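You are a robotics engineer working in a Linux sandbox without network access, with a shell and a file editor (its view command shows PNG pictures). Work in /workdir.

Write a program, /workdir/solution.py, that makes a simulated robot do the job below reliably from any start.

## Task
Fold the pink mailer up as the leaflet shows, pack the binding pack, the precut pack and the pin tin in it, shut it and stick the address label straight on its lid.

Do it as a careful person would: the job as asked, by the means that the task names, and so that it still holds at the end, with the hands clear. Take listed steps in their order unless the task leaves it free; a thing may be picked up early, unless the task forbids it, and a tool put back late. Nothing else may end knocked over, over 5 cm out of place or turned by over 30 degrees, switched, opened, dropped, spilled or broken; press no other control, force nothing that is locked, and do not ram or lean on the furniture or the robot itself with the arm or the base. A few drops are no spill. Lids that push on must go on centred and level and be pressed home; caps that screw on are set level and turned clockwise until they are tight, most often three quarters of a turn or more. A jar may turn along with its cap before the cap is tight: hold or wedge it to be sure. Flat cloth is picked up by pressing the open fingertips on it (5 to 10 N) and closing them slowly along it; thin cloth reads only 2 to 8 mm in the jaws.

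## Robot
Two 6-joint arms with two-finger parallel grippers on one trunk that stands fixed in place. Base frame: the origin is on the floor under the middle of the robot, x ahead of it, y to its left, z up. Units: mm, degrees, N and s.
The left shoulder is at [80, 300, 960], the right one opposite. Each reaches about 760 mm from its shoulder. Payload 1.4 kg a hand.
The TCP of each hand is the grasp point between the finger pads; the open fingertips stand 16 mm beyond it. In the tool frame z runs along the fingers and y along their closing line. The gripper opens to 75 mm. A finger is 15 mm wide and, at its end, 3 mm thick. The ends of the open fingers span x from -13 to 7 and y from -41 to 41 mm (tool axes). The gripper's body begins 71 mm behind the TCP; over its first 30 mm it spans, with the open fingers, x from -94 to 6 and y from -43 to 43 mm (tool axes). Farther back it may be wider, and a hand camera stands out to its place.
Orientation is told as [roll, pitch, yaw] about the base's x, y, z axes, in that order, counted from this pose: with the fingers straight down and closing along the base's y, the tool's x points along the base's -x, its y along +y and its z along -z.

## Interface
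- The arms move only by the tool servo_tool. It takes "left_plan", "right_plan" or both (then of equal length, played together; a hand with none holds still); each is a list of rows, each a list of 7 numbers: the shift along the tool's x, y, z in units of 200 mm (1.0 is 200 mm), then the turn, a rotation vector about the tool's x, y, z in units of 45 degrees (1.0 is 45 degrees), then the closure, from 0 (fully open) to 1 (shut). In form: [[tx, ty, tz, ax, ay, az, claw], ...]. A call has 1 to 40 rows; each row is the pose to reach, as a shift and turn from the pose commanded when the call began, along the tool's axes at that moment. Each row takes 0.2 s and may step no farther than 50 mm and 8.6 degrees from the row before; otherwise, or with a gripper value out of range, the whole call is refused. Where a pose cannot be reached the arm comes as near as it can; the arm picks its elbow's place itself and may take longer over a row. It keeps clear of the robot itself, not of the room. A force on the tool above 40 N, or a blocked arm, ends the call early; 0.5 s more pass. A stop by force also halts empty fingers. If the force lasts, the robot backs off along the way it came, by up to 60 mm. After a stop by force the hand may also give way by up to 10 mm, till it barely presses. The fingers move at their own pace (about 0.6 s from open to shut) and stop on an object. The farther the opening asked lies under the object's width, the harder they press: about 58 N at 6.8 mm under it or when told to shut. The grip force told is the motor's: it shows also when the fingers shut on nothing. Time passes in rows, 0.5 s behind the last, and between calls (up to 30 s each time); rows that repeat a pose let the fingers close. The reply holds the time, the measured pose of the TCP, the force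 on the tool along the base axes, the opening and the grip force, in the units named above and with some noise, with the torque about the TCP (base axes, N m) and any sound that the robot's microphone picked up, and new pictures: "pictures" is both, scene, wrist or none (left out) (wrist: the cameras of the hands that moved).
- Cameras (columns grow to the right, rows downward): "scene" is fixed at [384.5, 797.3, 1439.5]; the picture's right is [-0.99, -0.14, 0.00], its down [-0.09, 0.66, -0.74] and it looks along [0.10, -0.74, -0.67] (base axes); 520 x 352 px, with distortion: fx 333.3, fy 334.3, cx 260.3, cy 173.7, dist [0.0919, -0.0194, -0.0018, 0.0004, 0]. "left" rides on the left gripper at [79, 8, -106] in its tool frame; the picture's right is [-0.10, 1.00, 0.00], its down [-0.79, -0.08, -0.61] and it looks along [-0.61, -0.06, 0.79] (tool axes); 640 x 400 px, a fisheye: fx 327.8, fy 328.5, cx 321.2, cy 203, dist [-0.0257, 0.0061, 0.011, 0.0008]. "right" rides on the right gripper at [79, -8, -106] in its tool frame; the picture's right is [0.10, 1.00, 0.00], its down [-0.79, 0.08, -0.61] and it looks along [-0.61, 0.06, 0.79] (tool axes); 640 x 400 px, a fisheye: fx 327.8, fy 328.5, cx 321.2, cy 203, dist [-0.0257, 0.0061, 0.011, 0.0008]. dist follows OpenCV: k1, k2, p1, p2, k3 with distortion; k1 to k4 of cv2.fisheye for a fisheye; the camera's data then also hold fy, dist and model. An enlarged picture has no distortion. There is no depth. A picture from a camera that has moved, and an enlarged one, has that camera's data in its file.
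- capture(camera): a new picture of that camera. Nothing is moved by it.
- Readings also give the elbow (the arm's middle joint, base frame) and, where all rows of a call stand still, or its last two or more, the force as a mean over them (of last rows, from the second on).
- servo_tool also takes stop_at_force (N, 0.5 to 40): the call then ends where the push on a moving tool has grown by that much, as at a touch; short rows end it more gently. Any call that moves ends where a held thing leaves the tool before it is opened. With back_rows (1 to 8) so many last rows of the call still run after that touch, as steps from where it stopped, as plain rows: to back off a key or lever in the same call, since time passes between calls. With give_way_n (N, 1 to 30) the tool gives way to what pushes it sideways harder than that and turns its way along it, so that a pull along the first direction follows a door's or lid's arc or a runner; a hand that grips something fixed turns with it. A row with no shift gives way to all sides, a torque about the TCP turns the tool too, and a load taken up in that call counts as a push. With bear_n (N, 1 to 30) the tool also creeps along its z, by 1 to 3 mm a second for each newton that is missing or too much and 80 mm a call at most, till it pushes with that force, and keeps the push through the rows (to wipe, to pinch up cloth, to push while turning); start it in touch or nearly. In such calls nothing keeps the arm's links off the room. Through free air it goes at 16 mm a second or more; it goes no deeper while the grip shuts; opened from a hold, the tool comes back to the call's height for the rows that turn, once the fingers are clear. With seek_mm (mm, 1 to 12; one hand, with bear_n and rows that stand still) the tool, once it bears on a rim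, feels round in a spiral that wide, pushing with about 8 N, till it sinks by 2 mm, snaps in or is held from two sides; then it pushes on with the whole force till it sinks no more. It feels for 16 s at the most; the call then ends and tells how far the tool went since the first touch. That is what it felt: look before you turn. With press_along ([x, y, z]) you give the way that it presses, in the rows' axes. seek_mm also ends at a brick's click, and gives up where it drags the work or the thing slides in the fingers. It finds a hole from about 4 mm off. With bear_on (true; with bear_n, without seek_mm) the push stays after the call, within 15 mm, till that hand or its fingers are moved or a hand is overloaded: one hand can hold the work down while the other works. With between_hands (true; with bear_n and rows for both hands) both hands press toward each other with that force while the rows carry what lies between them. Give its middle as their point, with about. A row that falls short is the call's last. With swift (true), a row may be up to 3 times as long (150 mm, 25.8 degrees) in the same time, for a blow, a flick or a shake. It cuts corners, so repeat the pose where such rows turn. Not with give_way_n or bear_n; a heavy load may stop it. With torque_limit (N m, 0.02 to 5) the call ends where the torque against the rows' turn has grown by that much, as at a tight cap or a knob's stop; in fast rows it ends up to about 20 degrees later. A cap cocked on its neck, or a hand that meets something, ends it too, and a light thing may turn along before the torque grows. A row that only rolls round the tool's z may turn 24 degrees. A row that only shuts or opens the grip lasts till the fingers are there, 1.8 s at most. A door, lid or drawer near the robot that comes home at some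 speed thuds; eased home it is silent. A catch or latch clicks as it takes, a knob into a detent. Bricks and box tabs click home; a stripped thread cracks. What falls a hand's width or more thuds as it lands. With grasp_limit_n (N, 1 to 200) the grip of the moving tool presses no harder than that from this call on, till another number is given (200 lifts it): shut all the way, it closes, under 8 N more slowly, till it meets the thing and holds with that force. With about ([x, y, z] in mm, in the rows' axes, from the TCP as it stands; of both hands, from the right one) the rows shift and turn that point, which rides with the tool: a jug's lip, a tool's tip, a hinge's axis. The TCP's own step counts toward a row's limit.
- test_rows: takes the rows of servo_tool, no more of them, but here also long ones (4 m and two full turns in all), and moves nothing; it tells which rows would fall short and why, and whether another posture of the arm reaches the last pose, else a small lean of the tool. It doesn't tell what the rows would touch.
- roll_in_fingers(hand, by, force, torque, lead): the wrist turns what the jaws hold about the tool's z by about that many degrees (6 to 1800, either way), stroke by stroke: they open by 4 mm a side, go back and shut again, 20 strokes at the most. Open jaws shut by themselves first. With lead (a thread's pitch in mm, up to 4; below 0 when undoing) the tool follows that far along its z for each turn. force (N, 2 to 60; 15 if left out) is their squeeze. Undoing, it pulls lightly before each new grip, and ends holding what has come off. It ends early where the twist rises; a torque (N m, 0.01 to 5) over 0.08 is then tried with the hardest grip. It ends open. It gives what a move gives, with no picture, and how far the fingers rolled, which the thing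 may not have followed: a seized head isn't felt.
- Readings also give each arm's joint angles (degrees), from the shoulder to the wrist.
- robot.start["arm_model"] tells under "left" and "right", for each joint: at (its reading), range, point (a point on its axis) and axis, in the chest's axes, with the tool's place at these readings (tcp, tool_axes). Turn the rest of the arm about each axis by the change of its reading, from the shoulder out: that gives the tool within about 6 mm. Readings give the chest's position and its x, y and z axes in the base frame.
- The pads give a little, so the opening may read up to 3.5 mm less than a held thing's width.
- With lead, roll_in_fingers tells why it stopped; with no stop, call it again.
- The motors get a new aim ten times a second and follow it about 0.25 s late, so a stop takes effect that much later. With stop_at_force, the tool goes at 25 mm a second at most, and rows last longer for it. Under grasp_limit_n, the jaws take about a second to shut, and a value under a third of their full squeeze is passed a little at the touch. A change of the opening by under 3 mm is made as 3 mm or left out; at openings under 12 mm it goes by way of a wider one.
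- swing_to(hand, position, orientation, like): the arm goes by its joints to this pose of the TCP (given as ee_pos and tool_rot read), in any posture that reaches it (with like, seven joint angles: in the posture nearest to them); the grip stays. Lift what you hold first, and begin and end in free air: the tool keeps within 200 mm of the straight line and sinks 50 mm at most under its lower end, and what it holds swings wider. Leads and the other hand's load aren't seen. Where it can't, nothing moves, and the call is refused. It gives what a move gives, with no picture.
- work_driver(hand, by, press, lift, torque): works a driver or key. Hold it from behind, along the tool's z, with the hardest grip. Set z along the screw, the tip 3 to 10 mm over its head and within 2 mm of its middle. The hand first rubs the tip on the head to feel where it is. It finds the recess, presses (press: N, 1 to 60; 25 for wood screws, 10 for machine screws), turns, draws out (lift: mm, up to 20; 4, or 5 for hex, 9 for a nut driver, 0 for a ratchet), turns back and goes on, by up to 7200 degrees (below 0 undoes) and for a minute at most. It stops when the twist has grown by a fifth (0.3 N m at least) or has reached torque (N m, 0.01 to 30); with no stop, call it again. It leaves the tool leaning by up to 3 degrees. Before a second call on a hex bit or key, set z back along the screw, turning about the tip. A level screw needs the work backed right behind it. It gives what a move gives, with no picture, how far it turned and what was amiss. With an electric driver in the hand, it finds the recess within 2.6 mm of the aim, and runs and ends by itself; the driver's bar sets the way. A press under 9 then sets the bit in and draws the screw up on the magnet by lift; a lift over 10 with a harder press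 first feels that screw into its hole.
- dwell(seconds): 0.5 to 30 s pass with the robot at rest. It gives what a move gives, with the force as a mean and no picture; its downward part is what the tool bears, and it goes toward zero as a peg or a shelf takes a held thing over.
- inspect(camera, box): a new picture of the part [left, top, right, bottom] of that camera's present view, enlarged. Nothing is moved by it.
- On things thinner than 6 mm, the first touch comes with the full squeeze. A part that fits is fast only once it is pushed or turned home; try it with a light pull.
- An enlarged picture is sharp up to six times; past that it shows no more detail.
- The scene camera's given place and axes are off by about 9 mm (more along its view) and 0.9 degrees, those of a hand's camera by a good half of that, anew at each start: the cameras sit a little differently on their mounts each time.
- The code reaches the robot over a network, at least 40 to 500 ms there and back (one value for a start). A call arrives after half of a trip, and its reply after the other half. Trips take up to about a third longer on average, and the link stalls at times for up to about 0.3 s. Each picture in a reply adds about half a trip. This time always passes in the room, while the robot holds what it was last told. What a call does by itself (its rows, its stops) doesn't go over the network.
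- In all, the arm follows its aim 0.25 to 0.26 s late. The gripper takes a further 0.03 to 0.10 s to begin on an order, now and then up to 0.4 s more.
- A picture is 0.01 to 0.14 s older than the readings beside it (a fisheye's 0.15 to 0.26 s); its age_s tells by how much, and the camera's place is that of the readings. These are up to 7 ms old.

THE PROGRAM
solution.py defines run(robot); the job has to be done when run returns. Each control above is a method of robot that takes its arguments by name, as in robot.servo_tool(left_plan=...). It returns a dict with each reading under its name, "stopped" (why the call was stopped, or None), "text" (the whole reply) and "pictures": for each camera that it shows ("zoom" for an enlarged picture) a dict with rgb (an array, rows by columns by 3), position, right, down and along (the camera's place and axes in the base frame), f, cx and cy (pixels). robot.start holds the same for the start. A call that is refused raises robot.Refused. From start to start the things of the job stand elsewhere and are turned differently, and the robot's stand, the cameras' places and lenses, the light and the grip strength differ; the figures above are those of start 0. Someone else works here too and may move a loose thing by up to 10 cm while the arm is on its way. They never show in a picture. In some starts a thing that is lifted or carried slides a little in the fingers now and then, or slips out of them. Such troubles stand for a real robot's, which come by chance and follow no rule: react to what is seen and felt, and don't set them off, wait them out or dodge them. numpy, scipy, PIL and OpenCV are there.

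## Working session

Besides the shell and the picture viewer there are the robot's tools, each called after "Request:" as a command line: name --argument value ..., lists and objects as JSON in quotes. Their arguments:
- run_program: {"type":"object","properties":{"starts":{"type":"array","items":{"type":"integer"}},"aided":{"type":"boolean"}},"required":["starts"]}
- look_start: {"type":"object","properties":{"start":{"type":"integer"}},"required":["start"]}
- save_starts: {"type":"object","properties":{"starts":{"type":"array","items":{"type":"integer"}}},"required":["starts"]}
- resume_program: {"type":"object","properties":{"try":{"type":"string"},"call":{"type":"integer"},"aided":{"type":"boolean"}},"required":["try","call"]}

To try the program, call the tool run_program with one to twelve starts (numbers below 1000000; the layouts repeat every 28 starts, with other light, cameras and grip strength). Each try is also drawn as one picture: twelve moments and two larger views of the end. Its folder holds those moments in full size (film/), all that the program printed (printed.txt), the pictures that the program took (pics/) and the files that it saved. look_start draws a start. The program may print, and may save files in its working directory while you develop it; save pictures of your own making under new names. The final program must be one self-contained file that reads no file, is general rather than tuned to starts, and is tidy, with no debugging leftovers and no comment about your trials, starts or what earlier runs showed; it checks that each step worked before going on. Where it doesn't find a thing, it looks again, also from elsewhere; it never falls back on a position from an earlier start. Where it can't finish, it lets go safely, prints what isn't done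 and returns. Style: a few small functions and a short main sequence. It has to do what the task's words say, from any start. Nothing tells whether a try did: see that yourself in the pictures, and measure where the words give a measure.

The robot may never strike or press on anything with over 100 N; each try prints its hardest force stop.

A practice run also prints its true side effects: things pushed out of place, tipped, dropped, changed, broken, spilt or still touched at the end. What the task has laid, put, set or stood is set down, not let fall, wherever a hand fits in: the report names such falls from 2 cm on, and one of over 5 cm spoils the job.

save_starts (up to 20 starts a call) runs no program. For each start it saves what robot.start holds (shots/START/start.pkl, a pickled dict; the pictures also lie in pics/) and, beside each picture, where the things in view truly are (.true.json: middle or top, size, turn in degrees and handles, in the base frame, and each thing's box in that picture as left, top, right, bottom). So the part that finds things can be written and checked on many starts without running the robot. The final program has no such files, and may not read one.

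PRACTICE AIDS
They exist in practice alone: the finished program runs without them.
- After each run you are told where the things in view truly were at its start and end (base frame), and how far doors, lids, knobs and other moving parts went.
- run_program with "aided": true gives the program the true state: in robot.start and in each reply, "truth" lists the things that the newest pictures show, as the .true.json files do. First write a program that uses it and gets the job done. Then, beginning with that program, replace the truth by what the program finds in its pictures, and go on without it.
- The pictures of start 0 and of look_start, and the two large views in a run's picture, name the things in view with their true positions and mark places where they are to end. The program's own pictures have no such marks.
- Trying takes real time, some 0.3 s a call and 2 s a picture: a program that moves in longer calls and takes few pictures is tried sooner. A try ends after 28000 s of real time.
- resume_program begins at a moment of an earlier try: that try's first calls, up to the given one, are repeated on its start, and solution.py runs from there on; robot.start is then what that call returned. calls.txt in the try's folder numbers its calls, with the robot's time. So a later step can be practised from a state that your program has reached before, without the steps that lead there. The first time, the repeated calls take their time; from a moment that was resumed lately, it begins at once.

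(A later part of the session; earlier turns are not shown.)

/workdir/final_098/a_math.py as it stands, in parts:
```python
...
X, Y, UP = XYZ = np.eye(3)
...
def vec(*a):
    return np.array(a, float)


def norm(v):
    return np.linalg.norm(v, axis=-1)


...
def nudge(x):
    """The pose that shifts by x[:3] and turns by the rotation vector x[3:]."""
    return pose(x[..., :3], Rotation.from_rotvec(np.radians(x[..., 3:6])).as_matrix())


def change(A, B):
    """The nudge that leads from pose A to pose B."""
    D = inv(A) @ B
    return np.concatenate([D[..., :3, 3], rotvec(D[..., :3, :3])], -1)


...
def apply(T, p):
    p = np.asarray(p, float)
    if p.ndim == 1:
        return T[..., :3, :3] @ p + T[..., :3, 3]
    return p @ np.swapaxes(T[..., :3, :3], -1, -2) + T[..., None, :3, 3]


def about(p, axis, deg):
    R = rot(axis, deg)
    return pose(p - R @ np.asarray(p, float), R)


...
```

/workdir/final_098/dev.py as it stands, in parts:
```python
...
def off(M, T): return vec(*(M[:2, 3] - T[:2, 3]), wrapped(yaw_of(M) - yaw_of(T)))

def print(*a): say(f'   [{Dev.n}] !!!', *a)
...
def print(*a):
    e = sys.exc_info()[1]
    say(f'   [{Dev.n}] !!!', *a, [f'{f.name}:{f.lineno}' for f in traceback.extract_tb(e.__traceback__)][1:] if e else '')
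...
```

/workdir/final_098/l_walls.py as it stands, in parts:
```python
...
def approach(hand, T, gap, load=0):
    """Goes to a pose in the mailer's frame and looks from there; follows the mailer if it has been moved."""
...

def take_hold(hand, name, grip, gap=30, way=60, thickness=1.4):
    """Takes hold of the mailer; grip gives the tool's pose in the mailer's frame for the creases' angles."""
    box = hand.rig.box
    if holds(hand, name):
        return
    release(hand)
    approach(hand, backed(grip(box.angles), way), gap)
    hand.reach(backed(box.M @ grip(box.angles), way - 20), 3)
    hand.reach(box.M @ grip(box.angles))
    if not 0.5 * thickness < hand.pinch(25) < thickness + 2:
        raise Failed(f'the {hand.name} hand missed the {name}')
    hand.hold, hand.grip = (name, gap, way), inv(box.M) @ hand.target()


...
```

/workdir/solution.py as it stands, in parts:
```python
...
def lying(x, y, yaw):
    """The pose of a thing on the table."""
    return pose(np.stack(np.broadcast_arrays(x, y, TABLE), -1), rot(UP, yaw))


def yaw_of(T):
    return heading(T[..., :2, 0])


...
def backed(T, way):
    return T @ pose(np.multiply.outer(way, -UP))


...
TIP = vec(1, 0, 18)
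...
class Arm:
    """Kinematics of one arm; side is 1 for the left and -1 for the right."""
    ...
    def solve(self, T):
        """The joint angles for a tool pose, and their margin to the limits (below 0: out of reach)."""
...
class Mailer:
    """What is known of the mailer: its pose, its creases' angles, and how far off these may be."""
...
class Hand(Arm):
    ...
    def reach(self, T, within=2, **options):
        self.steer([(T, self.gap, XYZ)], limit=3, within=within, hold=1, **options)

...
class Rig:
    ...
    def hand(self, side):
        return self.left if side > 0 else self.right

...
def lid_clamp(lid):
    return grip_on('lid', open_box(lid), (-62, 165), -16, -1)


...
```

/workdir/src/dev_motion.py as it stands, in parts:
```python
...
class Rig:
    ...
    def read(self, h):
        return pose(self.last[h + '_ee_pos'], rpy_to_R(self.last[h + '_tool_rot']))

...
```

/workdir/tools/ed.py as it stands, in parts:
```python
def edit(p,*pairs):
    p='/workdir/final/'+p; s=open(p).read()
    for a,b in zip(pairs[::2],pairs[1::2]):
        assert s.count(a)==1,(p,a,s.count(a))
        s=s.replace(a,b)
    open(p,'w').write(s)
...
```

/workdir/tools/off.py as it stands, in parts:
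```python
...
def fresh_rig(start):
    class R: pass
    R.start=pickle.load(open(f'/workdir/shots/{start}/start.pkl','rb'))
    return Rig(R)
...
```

View /workdir/view/a.png

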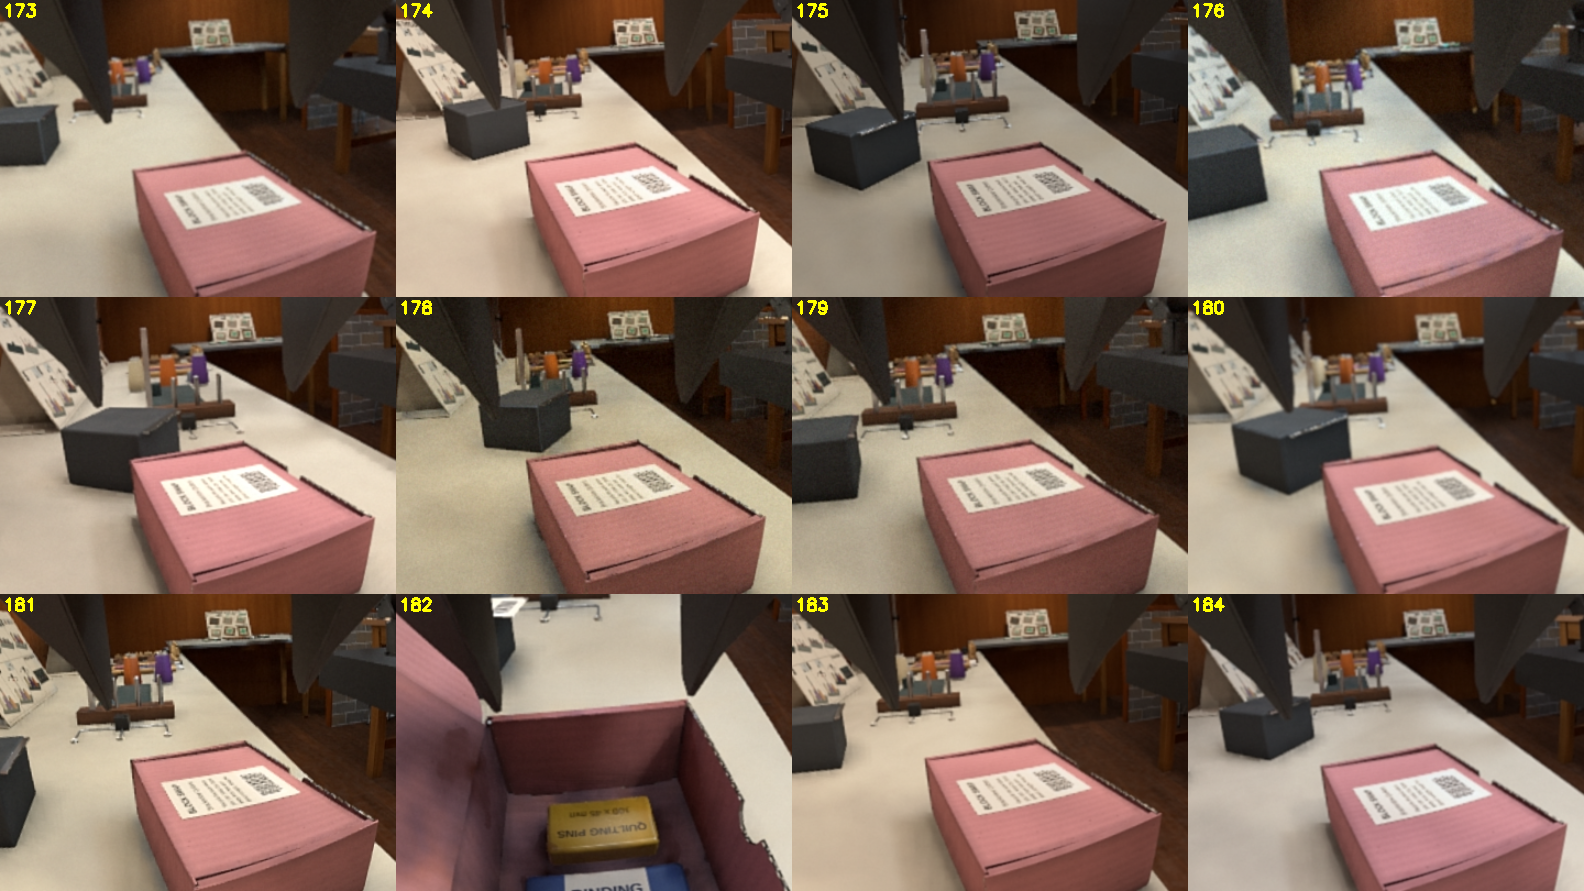

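View /workdir/view/b.png

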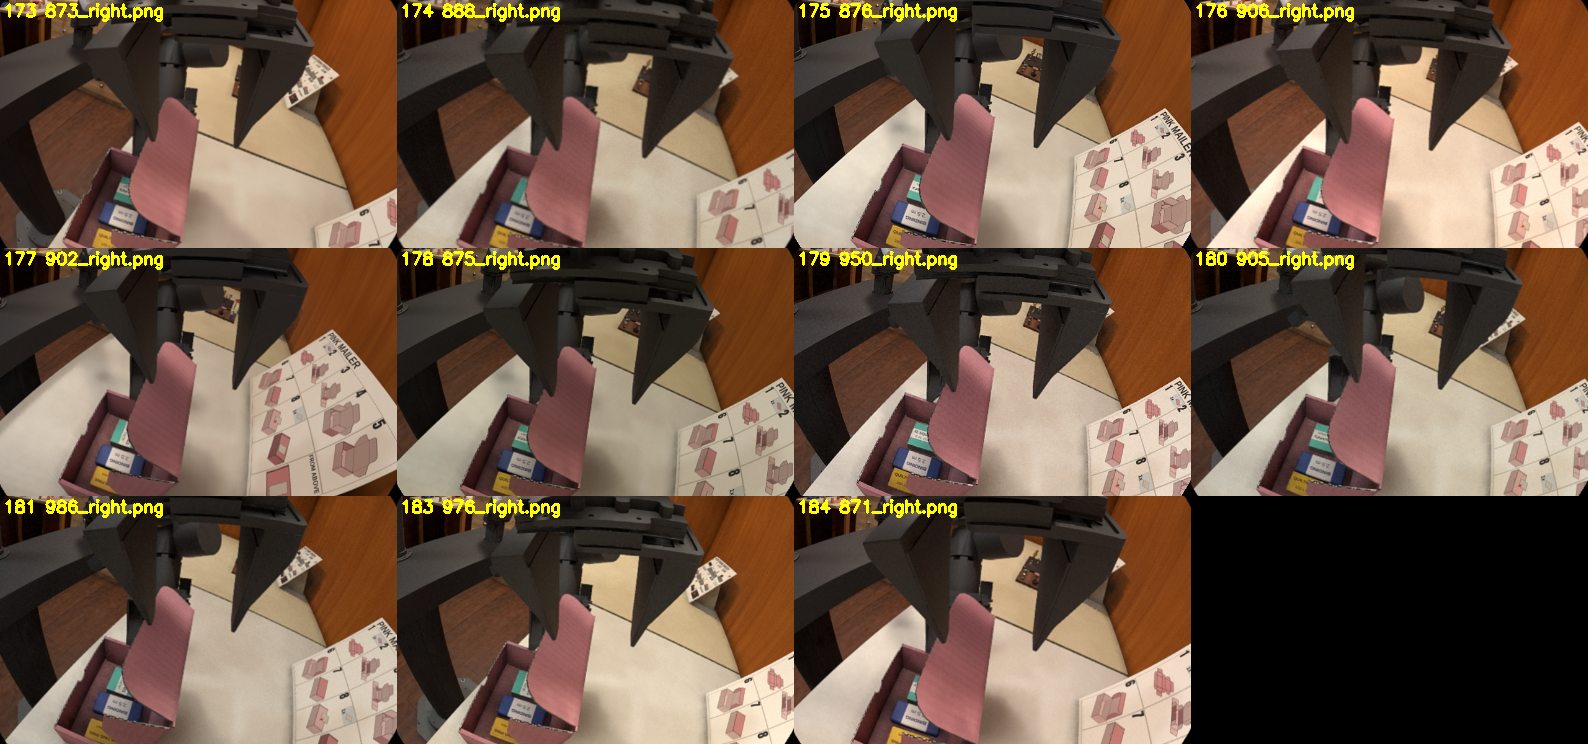

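```bash
cd /workdir && cat final/[a-z]_*.py final/dev.py exp/f30.py > /tmp/dev/solution.py; cat final/dev.py exp/f30.py; cat tools/b.sh; cd /tmp && cat > /tmp/c2.py <<'E'
import sys; sys.path.insert(0,'/tmp/dev'); import solution
exec(open('/workdir/tools/off.py').read())
arm=Arm(1)
for M in (lying(395,-22,-83),lying(425,-40,-77),lying(440,-51,-76)):
    print(M[:2,3],yaw_of(M))
    for a in (-30,-42,-48,-54,-60):
        out=[]
        for way in (0,60,90):
            q,m=arm.solve(M@backed(lid_clamp(a),way)); out.append((q.round().tolist(),round(float(m))))
        print('  ',a,out)
E
python3 c2.py
```

```text
# ======== development harness (not part of the final program) ========
import resource, sys, builtins, pickle, glob, time, traceback, os, json
np.set_printoptions(precision=1, suppress=True, linewidth=220)
LOGF = None
def say(*a):
    global LOGF
    LOGF = LOGF or open('out.txt', 'w')
    builtins.print(*a, file=LOGF, flush=True)

TNAMES = {'front wall': 'front', 'back wall': 'back', 'tuck flap': 'tuck', 'lid': 'lid'}
for s_ in ('left', 'right'):
    TNAMES.update({s_ + ' outer wall': s_ + ' outer', s_ + ' wall top': s_ + ' top', s_ + ' inner wall': s_ + ' inner', s_ + ' front ear': s_ + ' front ear', s_ + ' back ear': s_ + ' back ear', s_ + ' lid wing': s_ + ' wing'})

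class Dev:
    n = 0; truth = {}; fresh = {}; log = []; rig = None; looks = []

_call = Rig.call
def dev_call(self, tool, **kw):
    Dev.n += 1; Dev.rig = self
    if Dev.n > 1900: raise RuntimeError('too many calls')
    r = _call(self, tool, **kw)
    for t in r.get('truth') or []:
        k = t['name'].replace('pink mailer ', ''); Dev.truth[k] = t; Dev.fresh[k] = Dev.n
    odd = {k: r[k] for k in r if r[k] is not None and (k in ('heard', 'stopped') or 'out of reach' in k or 'leant' in k)}
    if odd: say(f'   [{Dev.n}] ***', str(odd)[:200])
    Dev.log.append((Dev.n, tool, {k: v for k, v in kw.items() if 'plan' not in k}, {k: v for k, v in r.items() if k not in ('pictures', 'text')}, {h.name: (h.aim.copy(), h.gap) for h in self.hands}))
    return r
Rig.call = dev_call
_play = Rig.play
def dev_play(self, rows, options):
    try: return _play(self, rows, options)
    finally:
        if Dev.log and Dev.log[-1][0] == Dev.n: Dev.log[-1][4].update({h.name: (h.aim.copy(), h.gap) for h in self.hands})
Rig.play = dev_play

_photograph = photograph
def photograph(rig, camera, reply):
    v = _photograph(rig, camera, reply)
    v.note = dict(n=Dev.n, camera=camera, T=v.T.copy(), tint=rig.tints[camera], hands=[(h.joints(), h.opening()) for h in rig.hands])
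    return v

def true_box():
    m = Dev.truth.get('pink mailer')
    if not m: return None, {}
    return lying(*m['centre'][:2], m['yaw']), {TNAMES[k]: t['now'] for k, t in Dev.truth.items() if k in TNAMES}

def off(M, T): return vec(*(M[:2, 3] - T[:2, 3]), wrapped(yaw_of(M) - yaw_of(T)))

def print(*a): say(f'   [{Dev.n}] !!!', *a)
def short(k): return ''.join(w[0] for w in k.split()) if ' ' in k else k
def report(rig, tag=''):
    M, A = true_box(); m = Dev.truth['pink mailer']
    say(f'[{Dev.n}] {tag} true', np.int32([*m['centre'], m['yaw'], m['tilt']]), 'off', off(rig.box.M, M), ' '.join(f'{short(k)}={v:.0f}' + (f'({rig.box.angles[k]:.0f})' if abs(rig.box.angles[k] - v) > 3 else '') for k, v in A.items() if abs(v - rig.box.angles[k]) > 3 or abs(v) > 2.5 and (abs(v - 90) > 3.5 or k.split()[-1] in ('wing', 'tuck', 'lid'))))
def peek(rig, tag=''):
    scene_view(rig, rig.box.points()); report(rig, 'peek ' + tag)
_look = look
def look(rig, *a, **k):
    try:
        return _look(rig, *a, **k)
    except Failed:
        report(rig, 'LOOK FAILED'); raise
def note_look(rig, seen): report(rig, f'look {seen.seen}/{seen.agreement:.2f}')

def note_peak(rig):
    import inspect; peek(rig, inspect.stack()[1].function)
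def note_label(rig, L=None, score=0):
    if L is None: hand_view(rig.left)
    t = Dev.truth['address label']; M = true_box()[0]
    say(f'[{Dev.n}] label', t['centre'], t['yaw'], 'tilt', t['tilt'], 'in box', apply(inv(M), t['centre']), wrapped(t['yaw'] - yaw_of(M)).round(1), *([] if L is None else ['off', off(L, lying(*t['centre'][:2], t['yaw'])), f'{score:.2f}']), 'gap', rig.right.opening())
def true_pose():
    M, A = true_box(); F = folded(A); names = [k for k in TNAMES if Dev.fresh.get(k, -9) >= Dev.n - 3 and 'wing' not in k and 'ear' not in k]
    def middle(k): o = np.array(PANELS[k][3]); return vec(*(o.min(0) + o.max(0)) / 2, 1)
    P = np.array([(0, 0, 1)] + [apply(F[NAMES.index(TNAMES[k])], middle(TNAMES[k])) for k in names]); Q = np.array([Dev.truth[k]['centre'] for k in ['pink mailer'] + names])
    return M @ nudge(least_squares(lambda x: (apply(M @ nudge(x), P) - Q).ravel(), np.zeros(6)).x)
def note_tip(rig, guess, seen):
    if seen is None:
        hand_view(rig.left); scene_view(rig); return report(rig, f'hang {change(guess, true_pose())}')
    T = true_pose()
    report(rig, f'tip {seen.seen}/{seen.agreement:.2f} seen {change(guess, seen.M)} true {change(guess, T)} front z {apply(seen.M, FRONT.point(61, 0))[2] - TABLE:.0f} ({apply(T, FRONT.point(61, 0))[2] - TABLE:.0f})')

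class Pickler(pickle.Pickler):
    def persistent_id(self, o):
        if o is Dev.rig.robot: return 'robot'
        if isinstance(o, (type, type(say))) and globals().get(o.__name__) is o and o.__module__ == say.__module__: return o.__name__
class Unpickler(pickle.Unpickler):
    def persistent_load(self, k): return self.robot if k == 'robot' else globals()[k]

def checkpoint(rig, k):
    rig.reply = {a: b for a, b in rig.reply.items() if a != 'pictures'}
    with open(f'state{Dev.n}.pkl', 'wb') as f: Pickler(f).dump((rig, k, Dev.n, Dev.truth, Dev.fresh))
    with open('states.txt', 'a') as f: builtins.print(Dev.n, *signature(rig.reply), file=f)

def signature(r): return np.r_[r['time_s'], r['left_ee_pos'], r['right_ee_pos']]
def state_for(start):
    found = [(round(norm(row[1:] - signature(start)) / 3), -int(f.split('/')[-2][:3]), f.replace('states.txt', f'state{int(row[0])}.pkl'))
             for f in glob.glob('/workdir/runs/*/states.txt') for row in np.loadtxt(f, ndmin=2)]
    say('resumed', min(found)); return min(found)[2]

def run(robot):
    t0 = time.process_time(); first = 0
    if robot.start['time_s'] > 5:
        f = state_for(robot.start); u = Unpickler(open(f, 'rb')); u.robot = robot
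        rig, first, Dev.n, Dev.truth, Dev.fresh = u.load()
        if int(f.split('/')[-2][:3]) <= 68 and first > 2: first += 2
        if int(f.split('/')[-2][:3]) <= 70 and first > 14: first += 1
        upgrade(rig); patch(rig)
    else:
        rig = Rig(robot)
    Dev.rig = rig
    for t in robot.start.get('truth') or []: Dev.truth[t['name'].replace('pink mailer ', '')] = t
    try:
        for k, (name, *step) in enumerate(job(rig)):
            if k < first: continue
            attempt(rig, *step, tries=TRIES)
            say(f'== {k} {name} done: call {Dev.n} t={rig.reply["time_s"]:.0f} cpu={time.process_time() - t0:.0f} mem={resource.getrusage(0).ru_maxrss // 1024}')
            checkpoint(rig, k + 1)
            if k == UNTIL: break
        else: let_go(rig); peek(rig, 'END')
    except Exception as e:
        say(f'== FAILED in {name} at call {Dev.n}:', repr(e), [f'{f.name}:{f.lineno}' for f in traceback.extract_tb(e.__traceback__)][1:])
    finally:
        pickle.dump((Dev.log, Dev.looks), open('log.pkl', 'wb'))

RESUME = UNTIL = None
def patch(rig): pass
def upgrade(rig):
    for p in rig.packs:
        if not hasattr(p, 'last_place'): p.last_place = None if p.T is None else p.T[:3, 3]
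    if rig.box and not hasattr(rig.box, 'free'):
        rig.box.free = NAMES[1:]
        for side in ('left ', 'right '):
            if rig.box.angles[side + 'inner'] > 75: rig.box.lock([side + p for p in ('outer', 'top', 'inner', 'front ear', 'back ear')] + ['front', 'back'] * (side == 'right '))
    if 'lid' in rig.places: rig.places['packing'] = rig.places['shutting'] = rig.places.pop('lid')
    if rig.places and 'regrip' not in rig.places: rig.places['regrip'] = STAGES['regrip'].place(rig)
    for h in rig.hands: h.home = at((70, 540 * h.side, 955), lean(88 * h.side, 0))
_put = put
def put(hand, pack, grasp, T, height):
    _put(hand, pack, grasp, T, height)
    hand_view(hand); t = Dev.truth[pack.name]
    say(f'[{Dev.n}] put', pack.name, hand.name, np.int32([*T[:2, 3], yaw_of(T)]), 'true', t['centre'], t['tilt'], 'in box', apply(inv(true_box()[0]), t['centre']))
_plan = plan
def plan(rig):
    _plan(rig); say(rig.bench.edge, rig.bench.end, [(k, np.int32([*M[:2,3],yaw_of(M)]).tolist(), round(float(STAGES[k].ease(rig,M)),1)) for k,M in rig.places.items()])
TRIES = 3
def print(*a):
    e = sys.exc_info()[1]
    say(f'   [{Dev.n}] !!!', *a, [f'{f.name}:{f.lineno}' for f in traceback.extract_tb(e.__traceback__)][1:] if e else '')
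_drag_to_edge = drag_to_edge
_put2 = put
DROPS = {}
SHIFT = {}
def put(hand, pack, grasp, T, off):
    if off is lifted and DROPS.get(pack.name, 0) < 1 and pack.name in SHIFT:
        DROPS[pack.name] = 1
        hand.move(hand.rig.box.M @ pose(SHIFT[pack.name]) @ inv(hand.rig.box.M) @ hand.target(), hold=2)
        hand.set_gap(74); hand.set_gap(0); hand_view(hand); t = Dev.truth[pack.name]
        say(f'[{Dev.n}] test drop', pack.name, apply(inv(true_box()[0]), t['centre']), wrapped(t['yaw'] - yaw_of(true_box()[0])), t['tilt'])
        raise Failed('test drop')
    _put2(hand, pack, grasp, T, off)
_take_up = take_up
def take_up(hand, pack, grasp, off):
    try: _take_up(hand, pack, grasp, off)
    finally:
        if off is lifted:
            t = Dev.truth[pack.name]; say(f'[{Dev.n}] re-pick', pack.name, hand.opening(), apply(inv(true_box()[0]), t['centre']), t['tilt']); report(hand.rig)
_fib = find_in_box
def find_in_box(hand, pack):
    ok = _fib(hand, pack); t = Dev.truth[pack.name]
    say(f'[{Dev.n}] in box', pack.name, ok, *([change(hand.rig.box.M, pack.T)[[0, 1, 5]], seated(hand.rig.box, pack)] if ok else []), 'true', apply(inv(true_box()[0]), t['centre']), t['tilt'])
    return ok
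_over = overhanging
_dragp = drag_path
def drag_path(rig, goal, packs):
    if goal is rig.places.get('front') and len(packs):
        st = STAGES['front']; say('   drag', change(goal, rig.box.M)[[0, 1, 5]], 'ease', np.round([st.ease(rig, goal), st.ease(rig, rig.box.M)], 2).tolist(), 'over', np.round([overhanging(rig.bench, goal), overhanging(rig.bench, rig.box.M)], 2).tolist())
    return _dragp(rig, goal, packs)
TRIES = 4
#!/bin/bash
# dev build: final parts + harness + overrides
cd /workdir; cat final/[a-z]_*.py final/dev.py "$@" > solution.py; python3 -m pyflakes solution.py 2>/dev/null | head; python3 -c "import solution"
[395. -22.] -83.0
   -30 [([11.0, 45.0, 99.0, 3.0, 17.0, -24.0], 15), ([3.0, 46.0, 89.0, 37.0, 14.0, -51.0], 12), ([-1.0, 50.0, 81.0, 57.0, 14.0, -67.0], 12)]
   -42 [([10.0, 52.0, 88.0, 14.0, 13.0, -20.0], 11), ([2.0, 58.0, 72.0, 57.0, 12.0, -54.0], 10), ([-1.0, 63.0, 61.0, 79.0, 13.0, -70.0], 9)]
   -48 [([9.0, 56.0, 82.0, 20.0, 11.0, -18.0], 9), ([2.0, 64.0, 62.0, 69.0, 11.0, -56.0], 9), ([-1.0, 71.0, 48.0, 91.0, 12.0, -72.0], -3)]
   -54 [([9.0, 60.0, 77.0, 26.0, 10.0, -17.0], 8), ([2.0, 73.0, 49.0, 82.0, 10.0, -58.0], 6), ([-1.0, 83.0, 28.0, 107.0, 12.0, -74.0], -19)]
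   -60 [([9.0, 64.0, 71.0, 32.0, 8.0, -16.0], 6), ([2.0, 85.0, 29.0, 99.0, 9.0, -62.0], -11), ([-2.0, 93.0, 14.0, 120.0, 12.0, -76.0], -32)]
[425. -40.] -77.0
   -30 [([12.0, 46.0, 102.0, -16.0, 21.0, -8.0], 19), ([4.0, 42.0, 100.0, 5.0, 16.0, -25.0], 14), ([0.0, 42.0, 96.0, 21.0, 15.0, -38.0], 13)]
   -42 [([10.0, 52.0, 94.0, -11.0, 17.0, 1.0], 15), ([3.0, 50.0, 89.0, 17.0, 13.0, -22.0], 11), ([-0.0, 52.0, 81.0, 38.0, 12.0, -38.0], 10)]
   -48 [([10.0, 55.0, 90.0, -10.0, 15.0, 5.0], 13), ([3.0, 54.0, 82.0, 23.0, 11.0, -21.0], 9), ([-1.0, 58.0, 73.0, 48.0, 11.0, -39.0], 9)]
   -54 [([10.0, 58.0, 87.0, -9.0, 13.0, 11.0], 11), ([3.0, 59.0, 76.0, 30.0, 10.0, -20.0], 8), ([-1.0, 64.0, 63.0, 59.0, 9.0, -41.0], 7)]
   -60 [([9.0, 61.0, 84.0, -10.0, 11.0, 17.0], 9), ([2.0, 64.0, 69.0, 38.0, 8.0, -19.0], 6), ([-1.0, 72.0, 51.0, 72.0, 8.0, -44.0], 6)]
[440. -51.] -76.0
   -30 [([13.0, 48.0, 98.0, -18.0, 23.0, -5.0], 21), ([5.0, 43.0, 99.0, -1.0, 18.0, -19.0], 16), ([2.0, 43.0, 96.0, 13.0, 16.0, -30.0], 14)]
   -42 [([11.0, 54.0, 91.0, -14.0, 19.0, 5.0], 17), ([4.0, 51.0, 88.0, 9.0, 14.0, -14.0], 12), ([1.0, 52.0, 83.0, 27.0, 12.0, -28.0], 10)]
   -48 [([11.0, 57.0, 87.0, -13.0, 17.0, 10.0], 15), ([4.0, 55.0, 83.0, 14.0, 12.0, -12.0], 10), ([0.0, 57.0, 75.0, 35.0, 11.0, -28.0], 9)]
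   -54 [([10.0, 60.0, 84.0, -13.0, 15.0, 16.0], 13), ([4.0, 59.0, 77.0, 18.0, 10.0, -9.0], 8), ([0.0, 62.0, 67.0, 44.0, 9.0, -29.0], 7)]
   -60 [([10.0, 63.0, 81.0, -15.0, 13.0, 23.0], 11), ([3.0, 63.0, 72.0, 22.0, 9.0, -6.0], 7), ([-0.0, 69.0, 57.0, 54.0, 8.0, -30.0], 6)]
```

```bash
cd /workdir && python3 - <<'E'
import glob,os,cv2,numpy as np
fs=sorted(glob.glob('runs/099_start182/pics/*.png'),key=lambda f:int(os.path.basename(f).split('_')[0]))
print(len(fs)); print(' '.join(os.path.basename(f)[:-4] for f in fs))
sel=[f for f in fs if int(os.path.basename(f).split('_')[0]) in (813,836,838,840,841,868,870,872,873,882,883,890)]
ims=[]
for f in sel:
    im=cv2.imread(f); s=min(400/im.shape[1],280/im.shape[0]); im=cv2.resize(im,None,fx=s,fy=s,interpolation=cv2.INTER_AREA)
    c=np.zeros((280,400,3),np.uint8); c[:im.shape[0],:im.shape[1]]=im; cv2.putText(c,os.path.basename(f),(3,16),0,.55,(0,255,255),2); ims.append(c)
cv2.imwrite('view/a.png',np.vstack([np.hstack(ims[i:i+4]) for i in range(0,12,4)]))
E
```

```text
143
000_scene 000_left 000_right 007_scene 008_zoom 013_left 018_left 023_left 028_left 033_left 038_left 043_left 048_left 053_left 058_left 064_left 069_left 077_right 082_right 087_right 092_right 096_right 101_right 107_right 112_right 116_right 121_right 125_right 130_right 134_zoom 135_scene 139_left 144_left 150_left 157_right 161_right 167_right 170_scene 174_right 182_right 201_right 208_left 225_left 229_left 247_left 248_zoom 249_zoom 273_zoom 289_zoom 320_zoom 321_scene 325_left 331_right 335_zoom 336_zoom 361_zoom 362_scene 364_left 366_right 380_zoom 396_zoom 411_zoom 420_zoom 422_left 424_right 432_zoom 434_right 446_zoom 448_left 450_right 472_zoom 474_left 476_right 481_zoom 483_right 496_zoom 498_right 506_zoom 557_zoom 559_left 562_zoom 564_left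 582_zoom 584_left 605_zoom 607_left 638_zoom 640_left 643_zoom 645_left 660_zoom 662_right 680_zoom 682_right 702_zoom 704_right 736_zoom 738_right 739_zoom 751_right 760_zoom 762_right 770_zoom 772_right 774_right 775_zoom 778_zoom 780_left 797_zoom 798_zoom 801_zoom 803_left 804_scene 813_left 823_zoom 825_left 836_zoom 838_left 840_left 841_zoom 845_left 854_zoom 856_left 857_scene 868_zoom 870_left 872_left 873_zoom 882_zoom 883_zoom 890_zoom 891_scene 892_zoom 899_zoom 900_scene 901_zoom 908_zoom 909_scene 910_zoom 911_scene 918_zoom 919_scene 920_zoom
```

View /workdir/view/a.png

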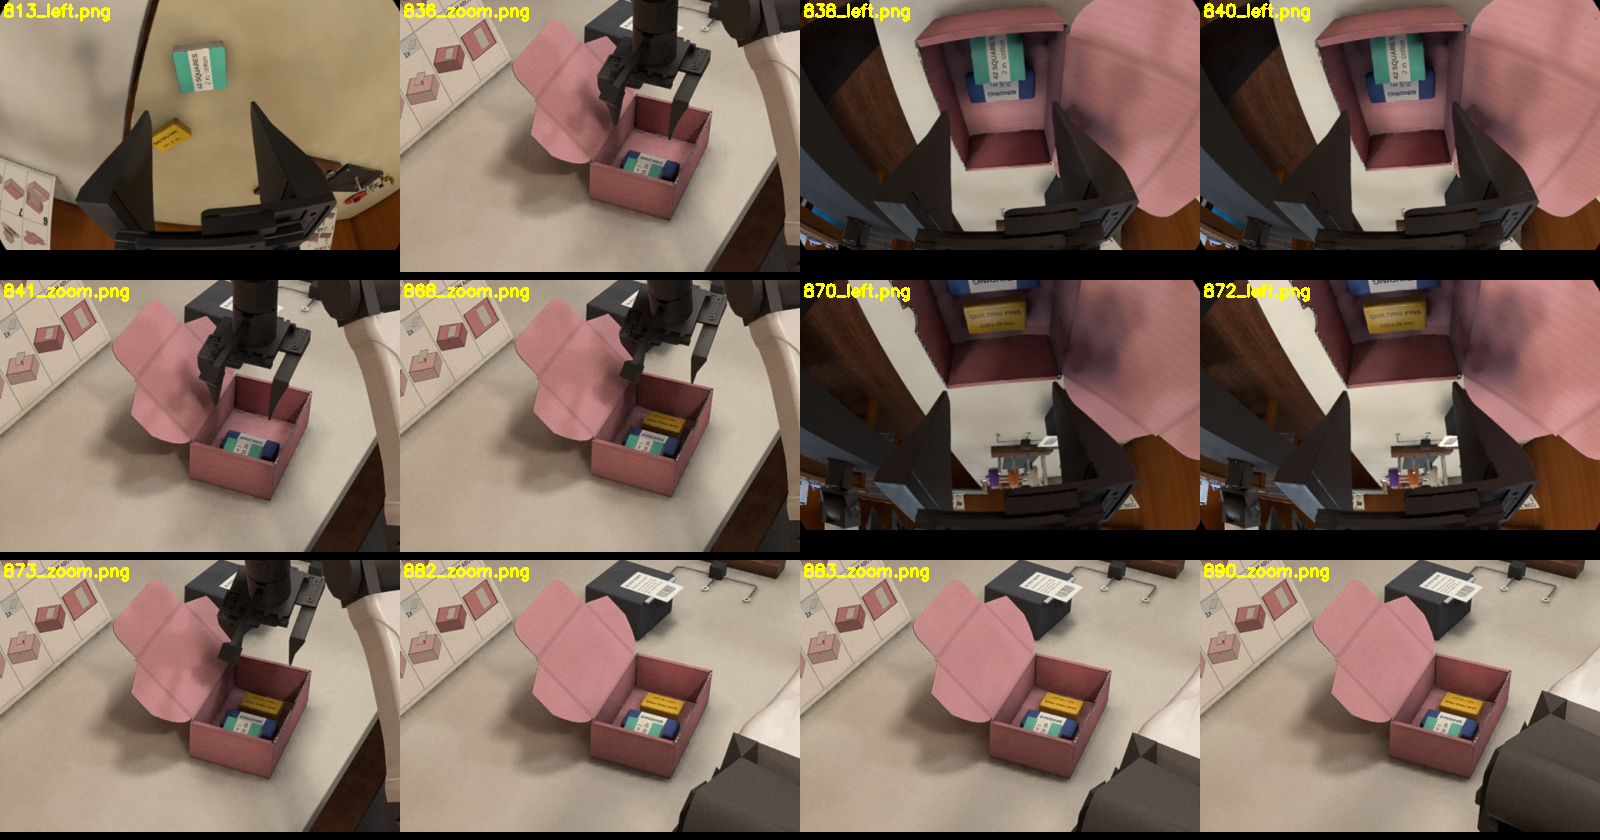

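```bash
cd /workdir && sed -n 685,740p runs/099_start182/calls.txt | tr '\n' ';'; echo; grep -h "== 11 " -B4 runs/094_*/out.txt runs/077_*/out.txt runs/072_*/out.txt | grep -o "true \[[^]]*\].*lid=-[0-9]*[(0-9)-]*" | sed 's/off.*lid/ lid/' | sort -u | head -40; grep -h -o "('packing'[^)]*)" runs/094_*/out.txt runs/072_*/out.txt | sort | uniq -c; grep -n "def look" -A26 final/*.py | cut -d- -f3- | head -90
```

```text
685 1413.5 s servo_tool;686 1414.5 s swing_to;687 1418.4 s servo_tool;688 1420.2 s servo_tool;689 1421.8 s servo_tool;690 1430.2 s servo_tool;691 1431.1 s swing_to;692 1437.3 s servo_tool;693 1438.3 s swing_to;694 1439.7 s servo_tool;695 1439.9 s capture;696 1441.2 s servo_tool;697 1442.6 s servo_tool;698 1443.8 s servo_tool;699 1445.0 s servo_tool;700 1448.5 s servo_tool;701 1450.3 s servo_tool;702 1456.5 s servo_tool;703 1457.5 s swing_to;704 1457.7 s inspect;705 1459.2 s servo_tool;706 1459.5 s capture;707 1461.3 s servo_tool;708 1462.5 s servo_tool;709 1463.6 s servo_tool;710 1465.0 s servo_tool;711 1467.0 s servo_tool;712 1468.2 s servo_tool;713 1469.1 s swing_to;714 1469.4 s inspect;715 1470.9 s servo_tool;716 1471.2 s capture;717 1472.8 s servo_tool;718 1473.0 s capture;719 1473.5 s inspect;720 1482.4 s servo_tool;721 1483.3 s swing_to;722 1483.6 s inspect;723 1485.1 s servo_tool;724 1485.4 s capture;725 1487.4 s servo_tool;726 1488.5 s servo_tool;727 1489.7 s servo_tool;728 1490.9 s servo_tool;729 1492.3 s servo_tool;730 1493.2 s servo_tool;731 1494.5 s servo_tool;732 1495.5 s swing_to;733 1497.1 s servo_tool;734 1498.7 s servo_tool;735 1499.6 s swing_to;736 1507.8 s servo_tool;737 1508.8 s swing_to;738 1517.0 s servo_tool;739 1517.9 s swing_to;740 1518.2 s inspect;
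true [372  -8 741 -82   0]  lid=-45
true [372 -31 741 -87   0]  lid=-44
true [375  72 741 -69   0]  lid=-40
true [375  72 741 -69   0]  lid=-44
true [376 -31 741 -87   0]  lid=-42
true [381 -18 741 -83   0]  lid=-44
true [383  53 741 -72   0]  lid=-43
true [384  14 741 -77   0]  lid=-45
true [384  37 741 -76   0]  lid=-45
true [385  14 741 -77   0]  lid=-45
true [385  41 741 -74   0]  lid=-43
true [386   6 741 -78   0]  lid=-44
true [386  58 741 -71   0]  lid=-38
true [390  -5 741 -81   0]  lid=-44
true [395   8 741 -78   0]  lid=-44
true [396   3 741 -80   0]  lid=-34
true [396 -22 741 -82   0]  lid=-42
true [402 -45 741 -78   0]  lid=-45
true [403  16 741 -76   0]  lid=-46
true [404 -44 741 -78   0]  lid=-46
true [421 -27 741 -77   0]  lid=-45
true [425 -27 741 -78   0]  lid=-42
true [427 -14 741 -75   0]  lid=-43
true [432   1 741 -79   0]  lid=-45
true [432 -42 741 -78   0]  lid=-33
true [433   1 741 -79   0]  lid=-45
true [433   8 741 -78   0]  lid=-45
true [433 -29 741 -80   0]  lid=-43
true [434   1 741 -79   0]  lid=-39
true [434  -9 741 -77   0]  lid=-44
true [434 -14 741 -80   0]  lid=-40
true [434 -20 741 -80   0]  lid=-45
      1 ('packing', [355, -26, -85], 1.1)
      1 ('packing', [359, -26, -85], 1.0)
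      1 ('packing', [371, 56, -71], 1.2)
      1 ('packing', [373, 68, -69], 1.1)
      1 ('packing', [381, 42, -74], 1.1)
      1 ('packing', [383, 54, -72], 1.3)
      1 ('packing', [385, 0, -80], 1.2)
      1 ('packing', [389, 0, -80], 1.0)
      1 ('packing', [395, 14, -77], 1.1)
      1 ('packing', [397, 14, -77], 1.0)
      1 ('packing', [403, 14, -77], 1.1)
      1 ('packing', [409, -54, -82], 0.9)
      1 ('packing', [411, -40, -77], 1.1)
      1 ('packing', [423, -40, -77], 1.1)
      1 ('packing', [425, -26, -77], 0.7)
      1 ('packing', [425, -26, -77], 1.1)
      1 ('packing', [427, 14, -77], 0.7)
      1 ('packing', [429, -14, -77], 1.1)
      1 ('packing', [431, 14, -77], 0.8)
      1 ('packing', [443, -28, -80], 1.0)
final/dev.py:58:def look(rig, *a, **k):
    try:
        return _look(rig, *a, **k)
    except Failed:
        report(rig, 'LOOK FAILED'); raise
def note_look(rig, seen): report(rig, f'look {seen.seen}/{seen.agreement:.2f}')

def note_peak(rig):
    import inspect; peek(rig, inspect.stack()[1].function)
def note_label(rig, L=None, score=0):
    if L is None: hand_view(rig.left)
    t = Dev.truth['address label']; M = true_box()[0]
    say(f'[{Dev.n}] label', t['centre'], t['yaw'], 'tilt', t['tilt'], 'in box', apply(inv(M), t['centre']), wrapped(t['yaw'] - yaw_of(M)).round(1), *([] if L is None else ['off', off(L, lying(*t['centre'][:2], t['yaw'])), f'{score:.2f}']), 'gap', rig.right.opening())
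def true_pose():
    M, A = true_box(); F = folded(A); names = [k for k in TNAMES if Dev.fresh.get(k, -9) >= Dev.n - 3 and 'wing' not in k and 'ear' not in k]
    def middle(k): o = np.array(PANELS[k][3]); return vec(*(o.min(0) + o.max(0)) / 2, 1)
    P = np.array([(0, 0, 1)] + [apply(F[NAMES.index(TNAMES[k])], middle(TNAMES[k])) for k in names]); Q = np.array([Dev.truth[k]['centre'] for k in ['pink mailer'] + names])
    return M @ nudge(least_squares(lambda x: (apply(M @ nudge(x), P) - Q).ravel(), np.zeros(6)).x)
def note_tip(rig, guess, seen):
    if seen is None:
        hand_view(rig.left); scene_view(rig); return report(rig, f'hang {change(guess, true_pose())}')
    T = true_pose()
    report(rig, f'tip {seen.seen}/{seen.agreement:.2f} seen {change(guess, seen.M)} true {change(guess, T)} front z {apply(seen.M, FRONT.point(61, 0))[2] - TABLE:.0f} ({apply(T, FRONT.point(61, 0))[2] - TABLE:.0f})')

class Pickler(pickle.Pickler):
    def persistent_id(self, o):
        if o is Dev.rig.robot: return 'robot'

final/f_see.py:163:def look(rig, *hands):
    """Brings what is known of the lying mailer up to date, with the scene camera and these hands' cameras."""
    box = rig.box
    doubts = {name: box.doubts.get(name, 1.5) for name in box.free if name in box.doubts or abs(box.angles[name]) > 5}
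    views = [scene_view(rig, box.points())] + [hand_view(hand) for hand in hands]
    seen = Estimate(views, box.M, box.angles, LYING_SPREAD, doubts)
    if seen.agreement < 0.7 or seen.seen < 40:
        views += [scene_view(rig)] + [hand_view(hand) for hand in rig.hands if hand not in hands and not hand.rests()]
        if seen.agreement < 0.55 or seen.seen < 40:
            views += [view for hand in rig.hands if hand.rests() and not hand.load for view in glances(hand, 1)]
        guesses = box.M, search_mailer(views, box.angles, box.M, 120, 36)
        seen = max((Estimate(views, M, box.angles, LYING_SPREAD, doubts) for M in guesses), key=lambda e: e.seen)
    if seen.agreement < 0.8:
        anew = Estimate(views, lying(*seen.M[:2, 3], yaw_of(seen.M)), seen.angles, LYING_SPREAD,
                        dict.fromkeys(box.free, 3), suspects=box.free)
        seen = anew if anew.seen > 1.1 * seen.seen and anew.agreement > seen.agreement + 0.08 else seen
    if seen.agreement < 0.45 or seen.seen < 30:
        raise Failed('the mailer does not look as it should')
    M = lying(*seen.M[:2, 3], yaw_of(seen.M))
    for hand in rig.hands:
        if hand.hold:
            hand.grip = inv(M) @ box.M @ hand.grip
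    box.M, box.angles = M, seen.angles
    box.doubts = {name: doubt for name, doubt in seen.doubts.items() if doubt > 1.5}
    note_look(rig, seen)


final/f_see.py:190:def look_from(hand, load=0):
    """Looks from where a free hand stands; if too little shows, takes the arm aside for a look, and back."""
    T, gap = hand.target(), hand.gap
    try:
        look(hand.rig, hand)
    except Failed:
        hand.travel(hand.home, gap, load)
        look(hand.rig)
        hand.travel(T, gap, load)

final/z_main.py:21:def look_anew(rig):
    """Finds out how the mailer lies after a mishap."""
    try:
        look(rig)
    except Failed:
        rig.box.M = find_mailer(rig, rig.box.angles, 0.55)
        look(rig)


def attempt(rig, step, *arguments, tries=6):
    """Does a step, and does it anew if it fails."""
    for count in range(tries):
        try:
            if count and rig.bench:
                look_anew(rig)
            return step(rig, *arguments)
        except (Failed, ValueError) as trouble:
            print(trouble)
            let_go(rig)
    raise Failed(f'{step.__name__} failed {tries} times')


def job(rig):
    return [('find the mailer', calibrate),
            ('find the packs', plan),
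```

```bash
cd /workdir && grep -n "def about" -A6 final/a_math.py; grep -n "def new_packs" -B62 -A8 final/*.py | cut -d- -f3- ; python3 - <<'E'
exec(open('tools/ed.py').read())
edit('l_walls.py','''def take_hold(hand, name,''','''def short_of(hand, T, way):
    """A pose this far short of one in the mailer's frame, swung a little about the fingertips if the wrist needs that."""
    options = about(apply(backed(T, way), TIP), UP, vec(0, 2, -2, 4, -4, 6, -6, 8, -8)) @ backed(T, way)
    return options[np.minimum(hand.solve(hand.rig.box.M @ options)[1], 5).argmax()]


def take_hold(hand, name,''',
'''    approach(hand, backed(grip(box.angles), way), gap)
    hand.reach(backed(box.M @ grip(box.angles), way - 20), 3)
''','''    approach(hand, short_of(hand, grip(box.angles), way), gap)
    hand.reach(box.M @ short_of(hand, grip(box.angles), way - 20), 3)
''')
edit('dev.py','''    for h in rig.hands: h.home =''','''    for h in rig.hands: h.halts = getattr(h, 'halts', [])
    for h in rig.hands: h.home =''')
E
cat final/[a-z]_*.py final/dev.py exp/f30.py > /tmp/dev/solution.py; cd /tmp && cat > /tmp/c3.py <<'E'
import sys; sys.path.insert(0,'/tmp/dev'); import solution
exec(open('/workdir/tools/off.py').read())
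rig=fresh_rig(306); h=rig.left
for M in (lying(395,-22,-83),lying(395,-22,-87),lying(425,-40,-77),lying(440,-51,-80)):
    rig.box=Mailer(M); print(M[:2,3],yaw_of(M))
    for a in (-35,-42,-48,-54):
        P=[short_of(h,lid_clamp(a),w) for w in (90,70)]+[lid_clamp(a)]
        path=np.array([A@nudge(t*change(A,B)) for A,B in zip(P,P[1:]) for t in np.linspace(0,1,8)])
        print('  ',a,'plain',h.solve(M@backed(lid_clamp(a),90))[1].round(),'turns',[norm(change(p,backed(lid_clamp(a),w))[3:]).round() for p,w in zip(P,(90,70))],'least margin on the way',h.solve(M@path)[1].min().round())
E
python3 c3.py; cd /workdir; python3 - <<'E'
import glob,os,cv2,numpy as np
fs=sorted(glob.glob('runs/099_start182/pics/*.png'),key=lambda f:int(os.path.basename(f).split('_')[0]))
sel=[f for f in fs if int(os.path.basename(f).split('_')[0]) in (739,760,762,770,772,775,778,780,797,801,803,823)]
ims=[]
for f in sel:
    im=cv2.imread(f); s=min(400/im.shape[1],280/im.shape[0]); im=cv2.resize(im,None,fx=s,fy=s,interpolation=cv2.INTER_AREA)
    c=np.zeros((280,400,3),np.uint8); c[:im.shape[0],:im.shape[1]]=im; cv2.putText(c,os.path.basename(f),(3,16),0,.55,(0,255,255),2); ims.append(c)
cv2.imwrite('view/a.png',np.vstack([np.hstack(ims[i:i+4]) for i in range(0,12,4)]))
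E
```

```text
98:def about(p, axis, deg):
99-    R = rot(axis, deg)
100-    return pose(p - R @ np.asarray(p, float), R)
101-
102-
103-def lying(x, y, yaw):
104-    """The pose of a thing on the table."""

    def points(self):
        return apply(self.T, grid(*[np.linspace(-0.5, 0.5, 5)] * 2, (0.8,)) * self.size)

    def width(self, grasp):
        return abs(grasp[..., :2, 1]) @ self.size[:2]

    def gap(self, grasp):
        return min(self.width(grasp) + 20, 75)

    def spot(self, views, centre, span):
        """Where the views show most of the pack's colour, within a span of the centre; None if they show none."""
        points = level(*(np.arange(c - s, c + s, CELL) for c, s in zip(centre, span)), TABLE + 14)
        shown = sum(view.plan(self.shows(view), points) for view in views)
        share = cv2.blur(shown, (17, 17), borderType=cv2.BORDER_CONSTANT)
        if share.max() > 0.04:
            return np.average(points, (0, 1), shown * (norm(points - points.reshape(-1, 3)[share.argmax()]) < 110))

    def find(self, views, *region, screened=False):
        """Fits the pack's outline to that of its colour; returns whether it fits. screened: its near side may be hidden."""
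        ways, spot = rot(UP, np.arange(0, 360, 15))[:, 0], self.spot(views, *region)
        if spot is None:
            return False
        points = level(*(np.arange(c - 85, c + 85) for c in spot[:2]), TABLE + self.size[2])
        eyes, extents = [], []
        for view in views:
            mask = cv2.morphologyEx(view.plan(self.shows(view), points), cv2.MORPH_OPEN, np.ones((3, 3))) > 0.5
            if mask.sum() > 300:
                eyes.append(view.T[:3, 3])
                extents.append((points[mask] @ ways.T).max(0) - 2 * screened)
        if not eyes:
            return False
        eyes = np.array(eyes)[:, None]
        shown = unit((spot - eyes)[:, 0] * (1, 1, 0)) @ ways.T > (-0.3 if screened else -2)

        def misfit(x):
            corners = apply(lying(*x), self.corners)
            seen = eyes + (corners - eyes) * (points[0, 0, 2] - eyes[..., 2:]) / (corners - eyes)[..., 2:]
            return (shown * ((seen @ ways.T).max(1) - extents)).ravel()

        fit = min((least_squares(misfit, (*spot[:2], yaw), loss='soft_l1', f_scale=1.5) for yaw in range(0, 180, 30)),
                  key=lambda result: result.cost)
        miss = np.percentile(abs(fit.fun).reshape(len(eyes), -1), 80, 1).min()
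        if miss < 7:
            before = 0 if self.T is None else yaw_of(self.T)
            self.T = lying(*fit.x[:2], before + wrapped(fit.x[2] - before, 90 if self.size[0] == self.size[1] else 180))
            self.last_place = self.T[:3, 3]
        return miss < 7


def is_blue(view):
    return (view.blue > 0.2) & (view.red < 0.03)


def is_yellow(view):
    return (view.blue < -0.45) & (view.red > 0.05) & (view.red < -view.blue)


def is_teal(view):
    return (view.red < -0.17) & (view.blue < 0.12)


final/h_bench.py:149:def new_packs():
    """The packs, each with its hand, its slot (u, v, the hand's heading), the headings to take it at and the rake."""
    return [Pack('binding pack', (80, 40, 16), is_blue, True, -1, (8, 4, 90), (0, 180), 20),
            Pack('precut pack', (52, 52, 17), is_teal, False, 1, (-46.5, 2, 0), (0, 90, 180, 270), 10),
            Pack('pin tin', (60, 36, 16), is_yellow, True, 1, (52.5, 2, 0), (90, 270), 26)]


def close_view(rig, spot):
    """A view of a spot of the table from whichever hand gets over it best."""
[395. -22.] -83.0
   -35 plain 11.0 turns [np.float64(0.0), np.float64(0.0)] least margin on the way 11.0
   -42 plain 9.0 turns [np.float64(0.0), np.float64(0.0)] least margin on the way 9.0
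   -48 plain -3.0 turns [np.float64(2.0), np.float64(0.0)] least margin on the way 9.0
   -54 plain -19.0 turns [np.float64(4.0), np.float64(2.0)] least margin on the way 7.0
[395. -22.] -87.0
   -35 plain 2.0 turns [np.float64(2.0), np.float64(0.0)] least margin on the way 11.0
   -42 plain -13.0 turns [np.float64(4.0), np.float64(2.0)] least margin on the way 10.0
   -48 plain -29.0 turns [np.float64(6.0), np.float64(4.0)] least margin on the way 9.0
   -54 plain -34.0 turns [np.float64(8.0), np.float64(6.0)] least margin on the way 7.0
[425. -40.] -77.0
   -35 plain 12.0 turns [np.float64(0.0), np.float64(0.0)] least margin on the way 12.0
   -42 plain 10.0 turns [np.float64(0.0), np.float64(0.0)] least margin on the way 10.0
   -48 plain 9.0 turns [np.float64(0.0), np.float64(0.0)] least margin on the way 9.0
   -54 plain 7.0 turns [np.float64(0.0), np.float64(0.0)] least margin on the way 7.0
[440. -51.] -80.0
   -35 plain 11.0 turns [np.float64(0.0), np.float64(0.0)] least margin on the way 11.0
   -42 plain 10.0 turns [np.float64(0.0), np.float64(0.0)] least margin on the way 10.0
   -48 plain 9.0 turns [np.float64(0.0), np.float64(0.0)] least margin on the way 9.0
   -54 plain 1.0 turns [np.float64(2.0), np.float64(0.0)] least margin on the way 7.0
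```

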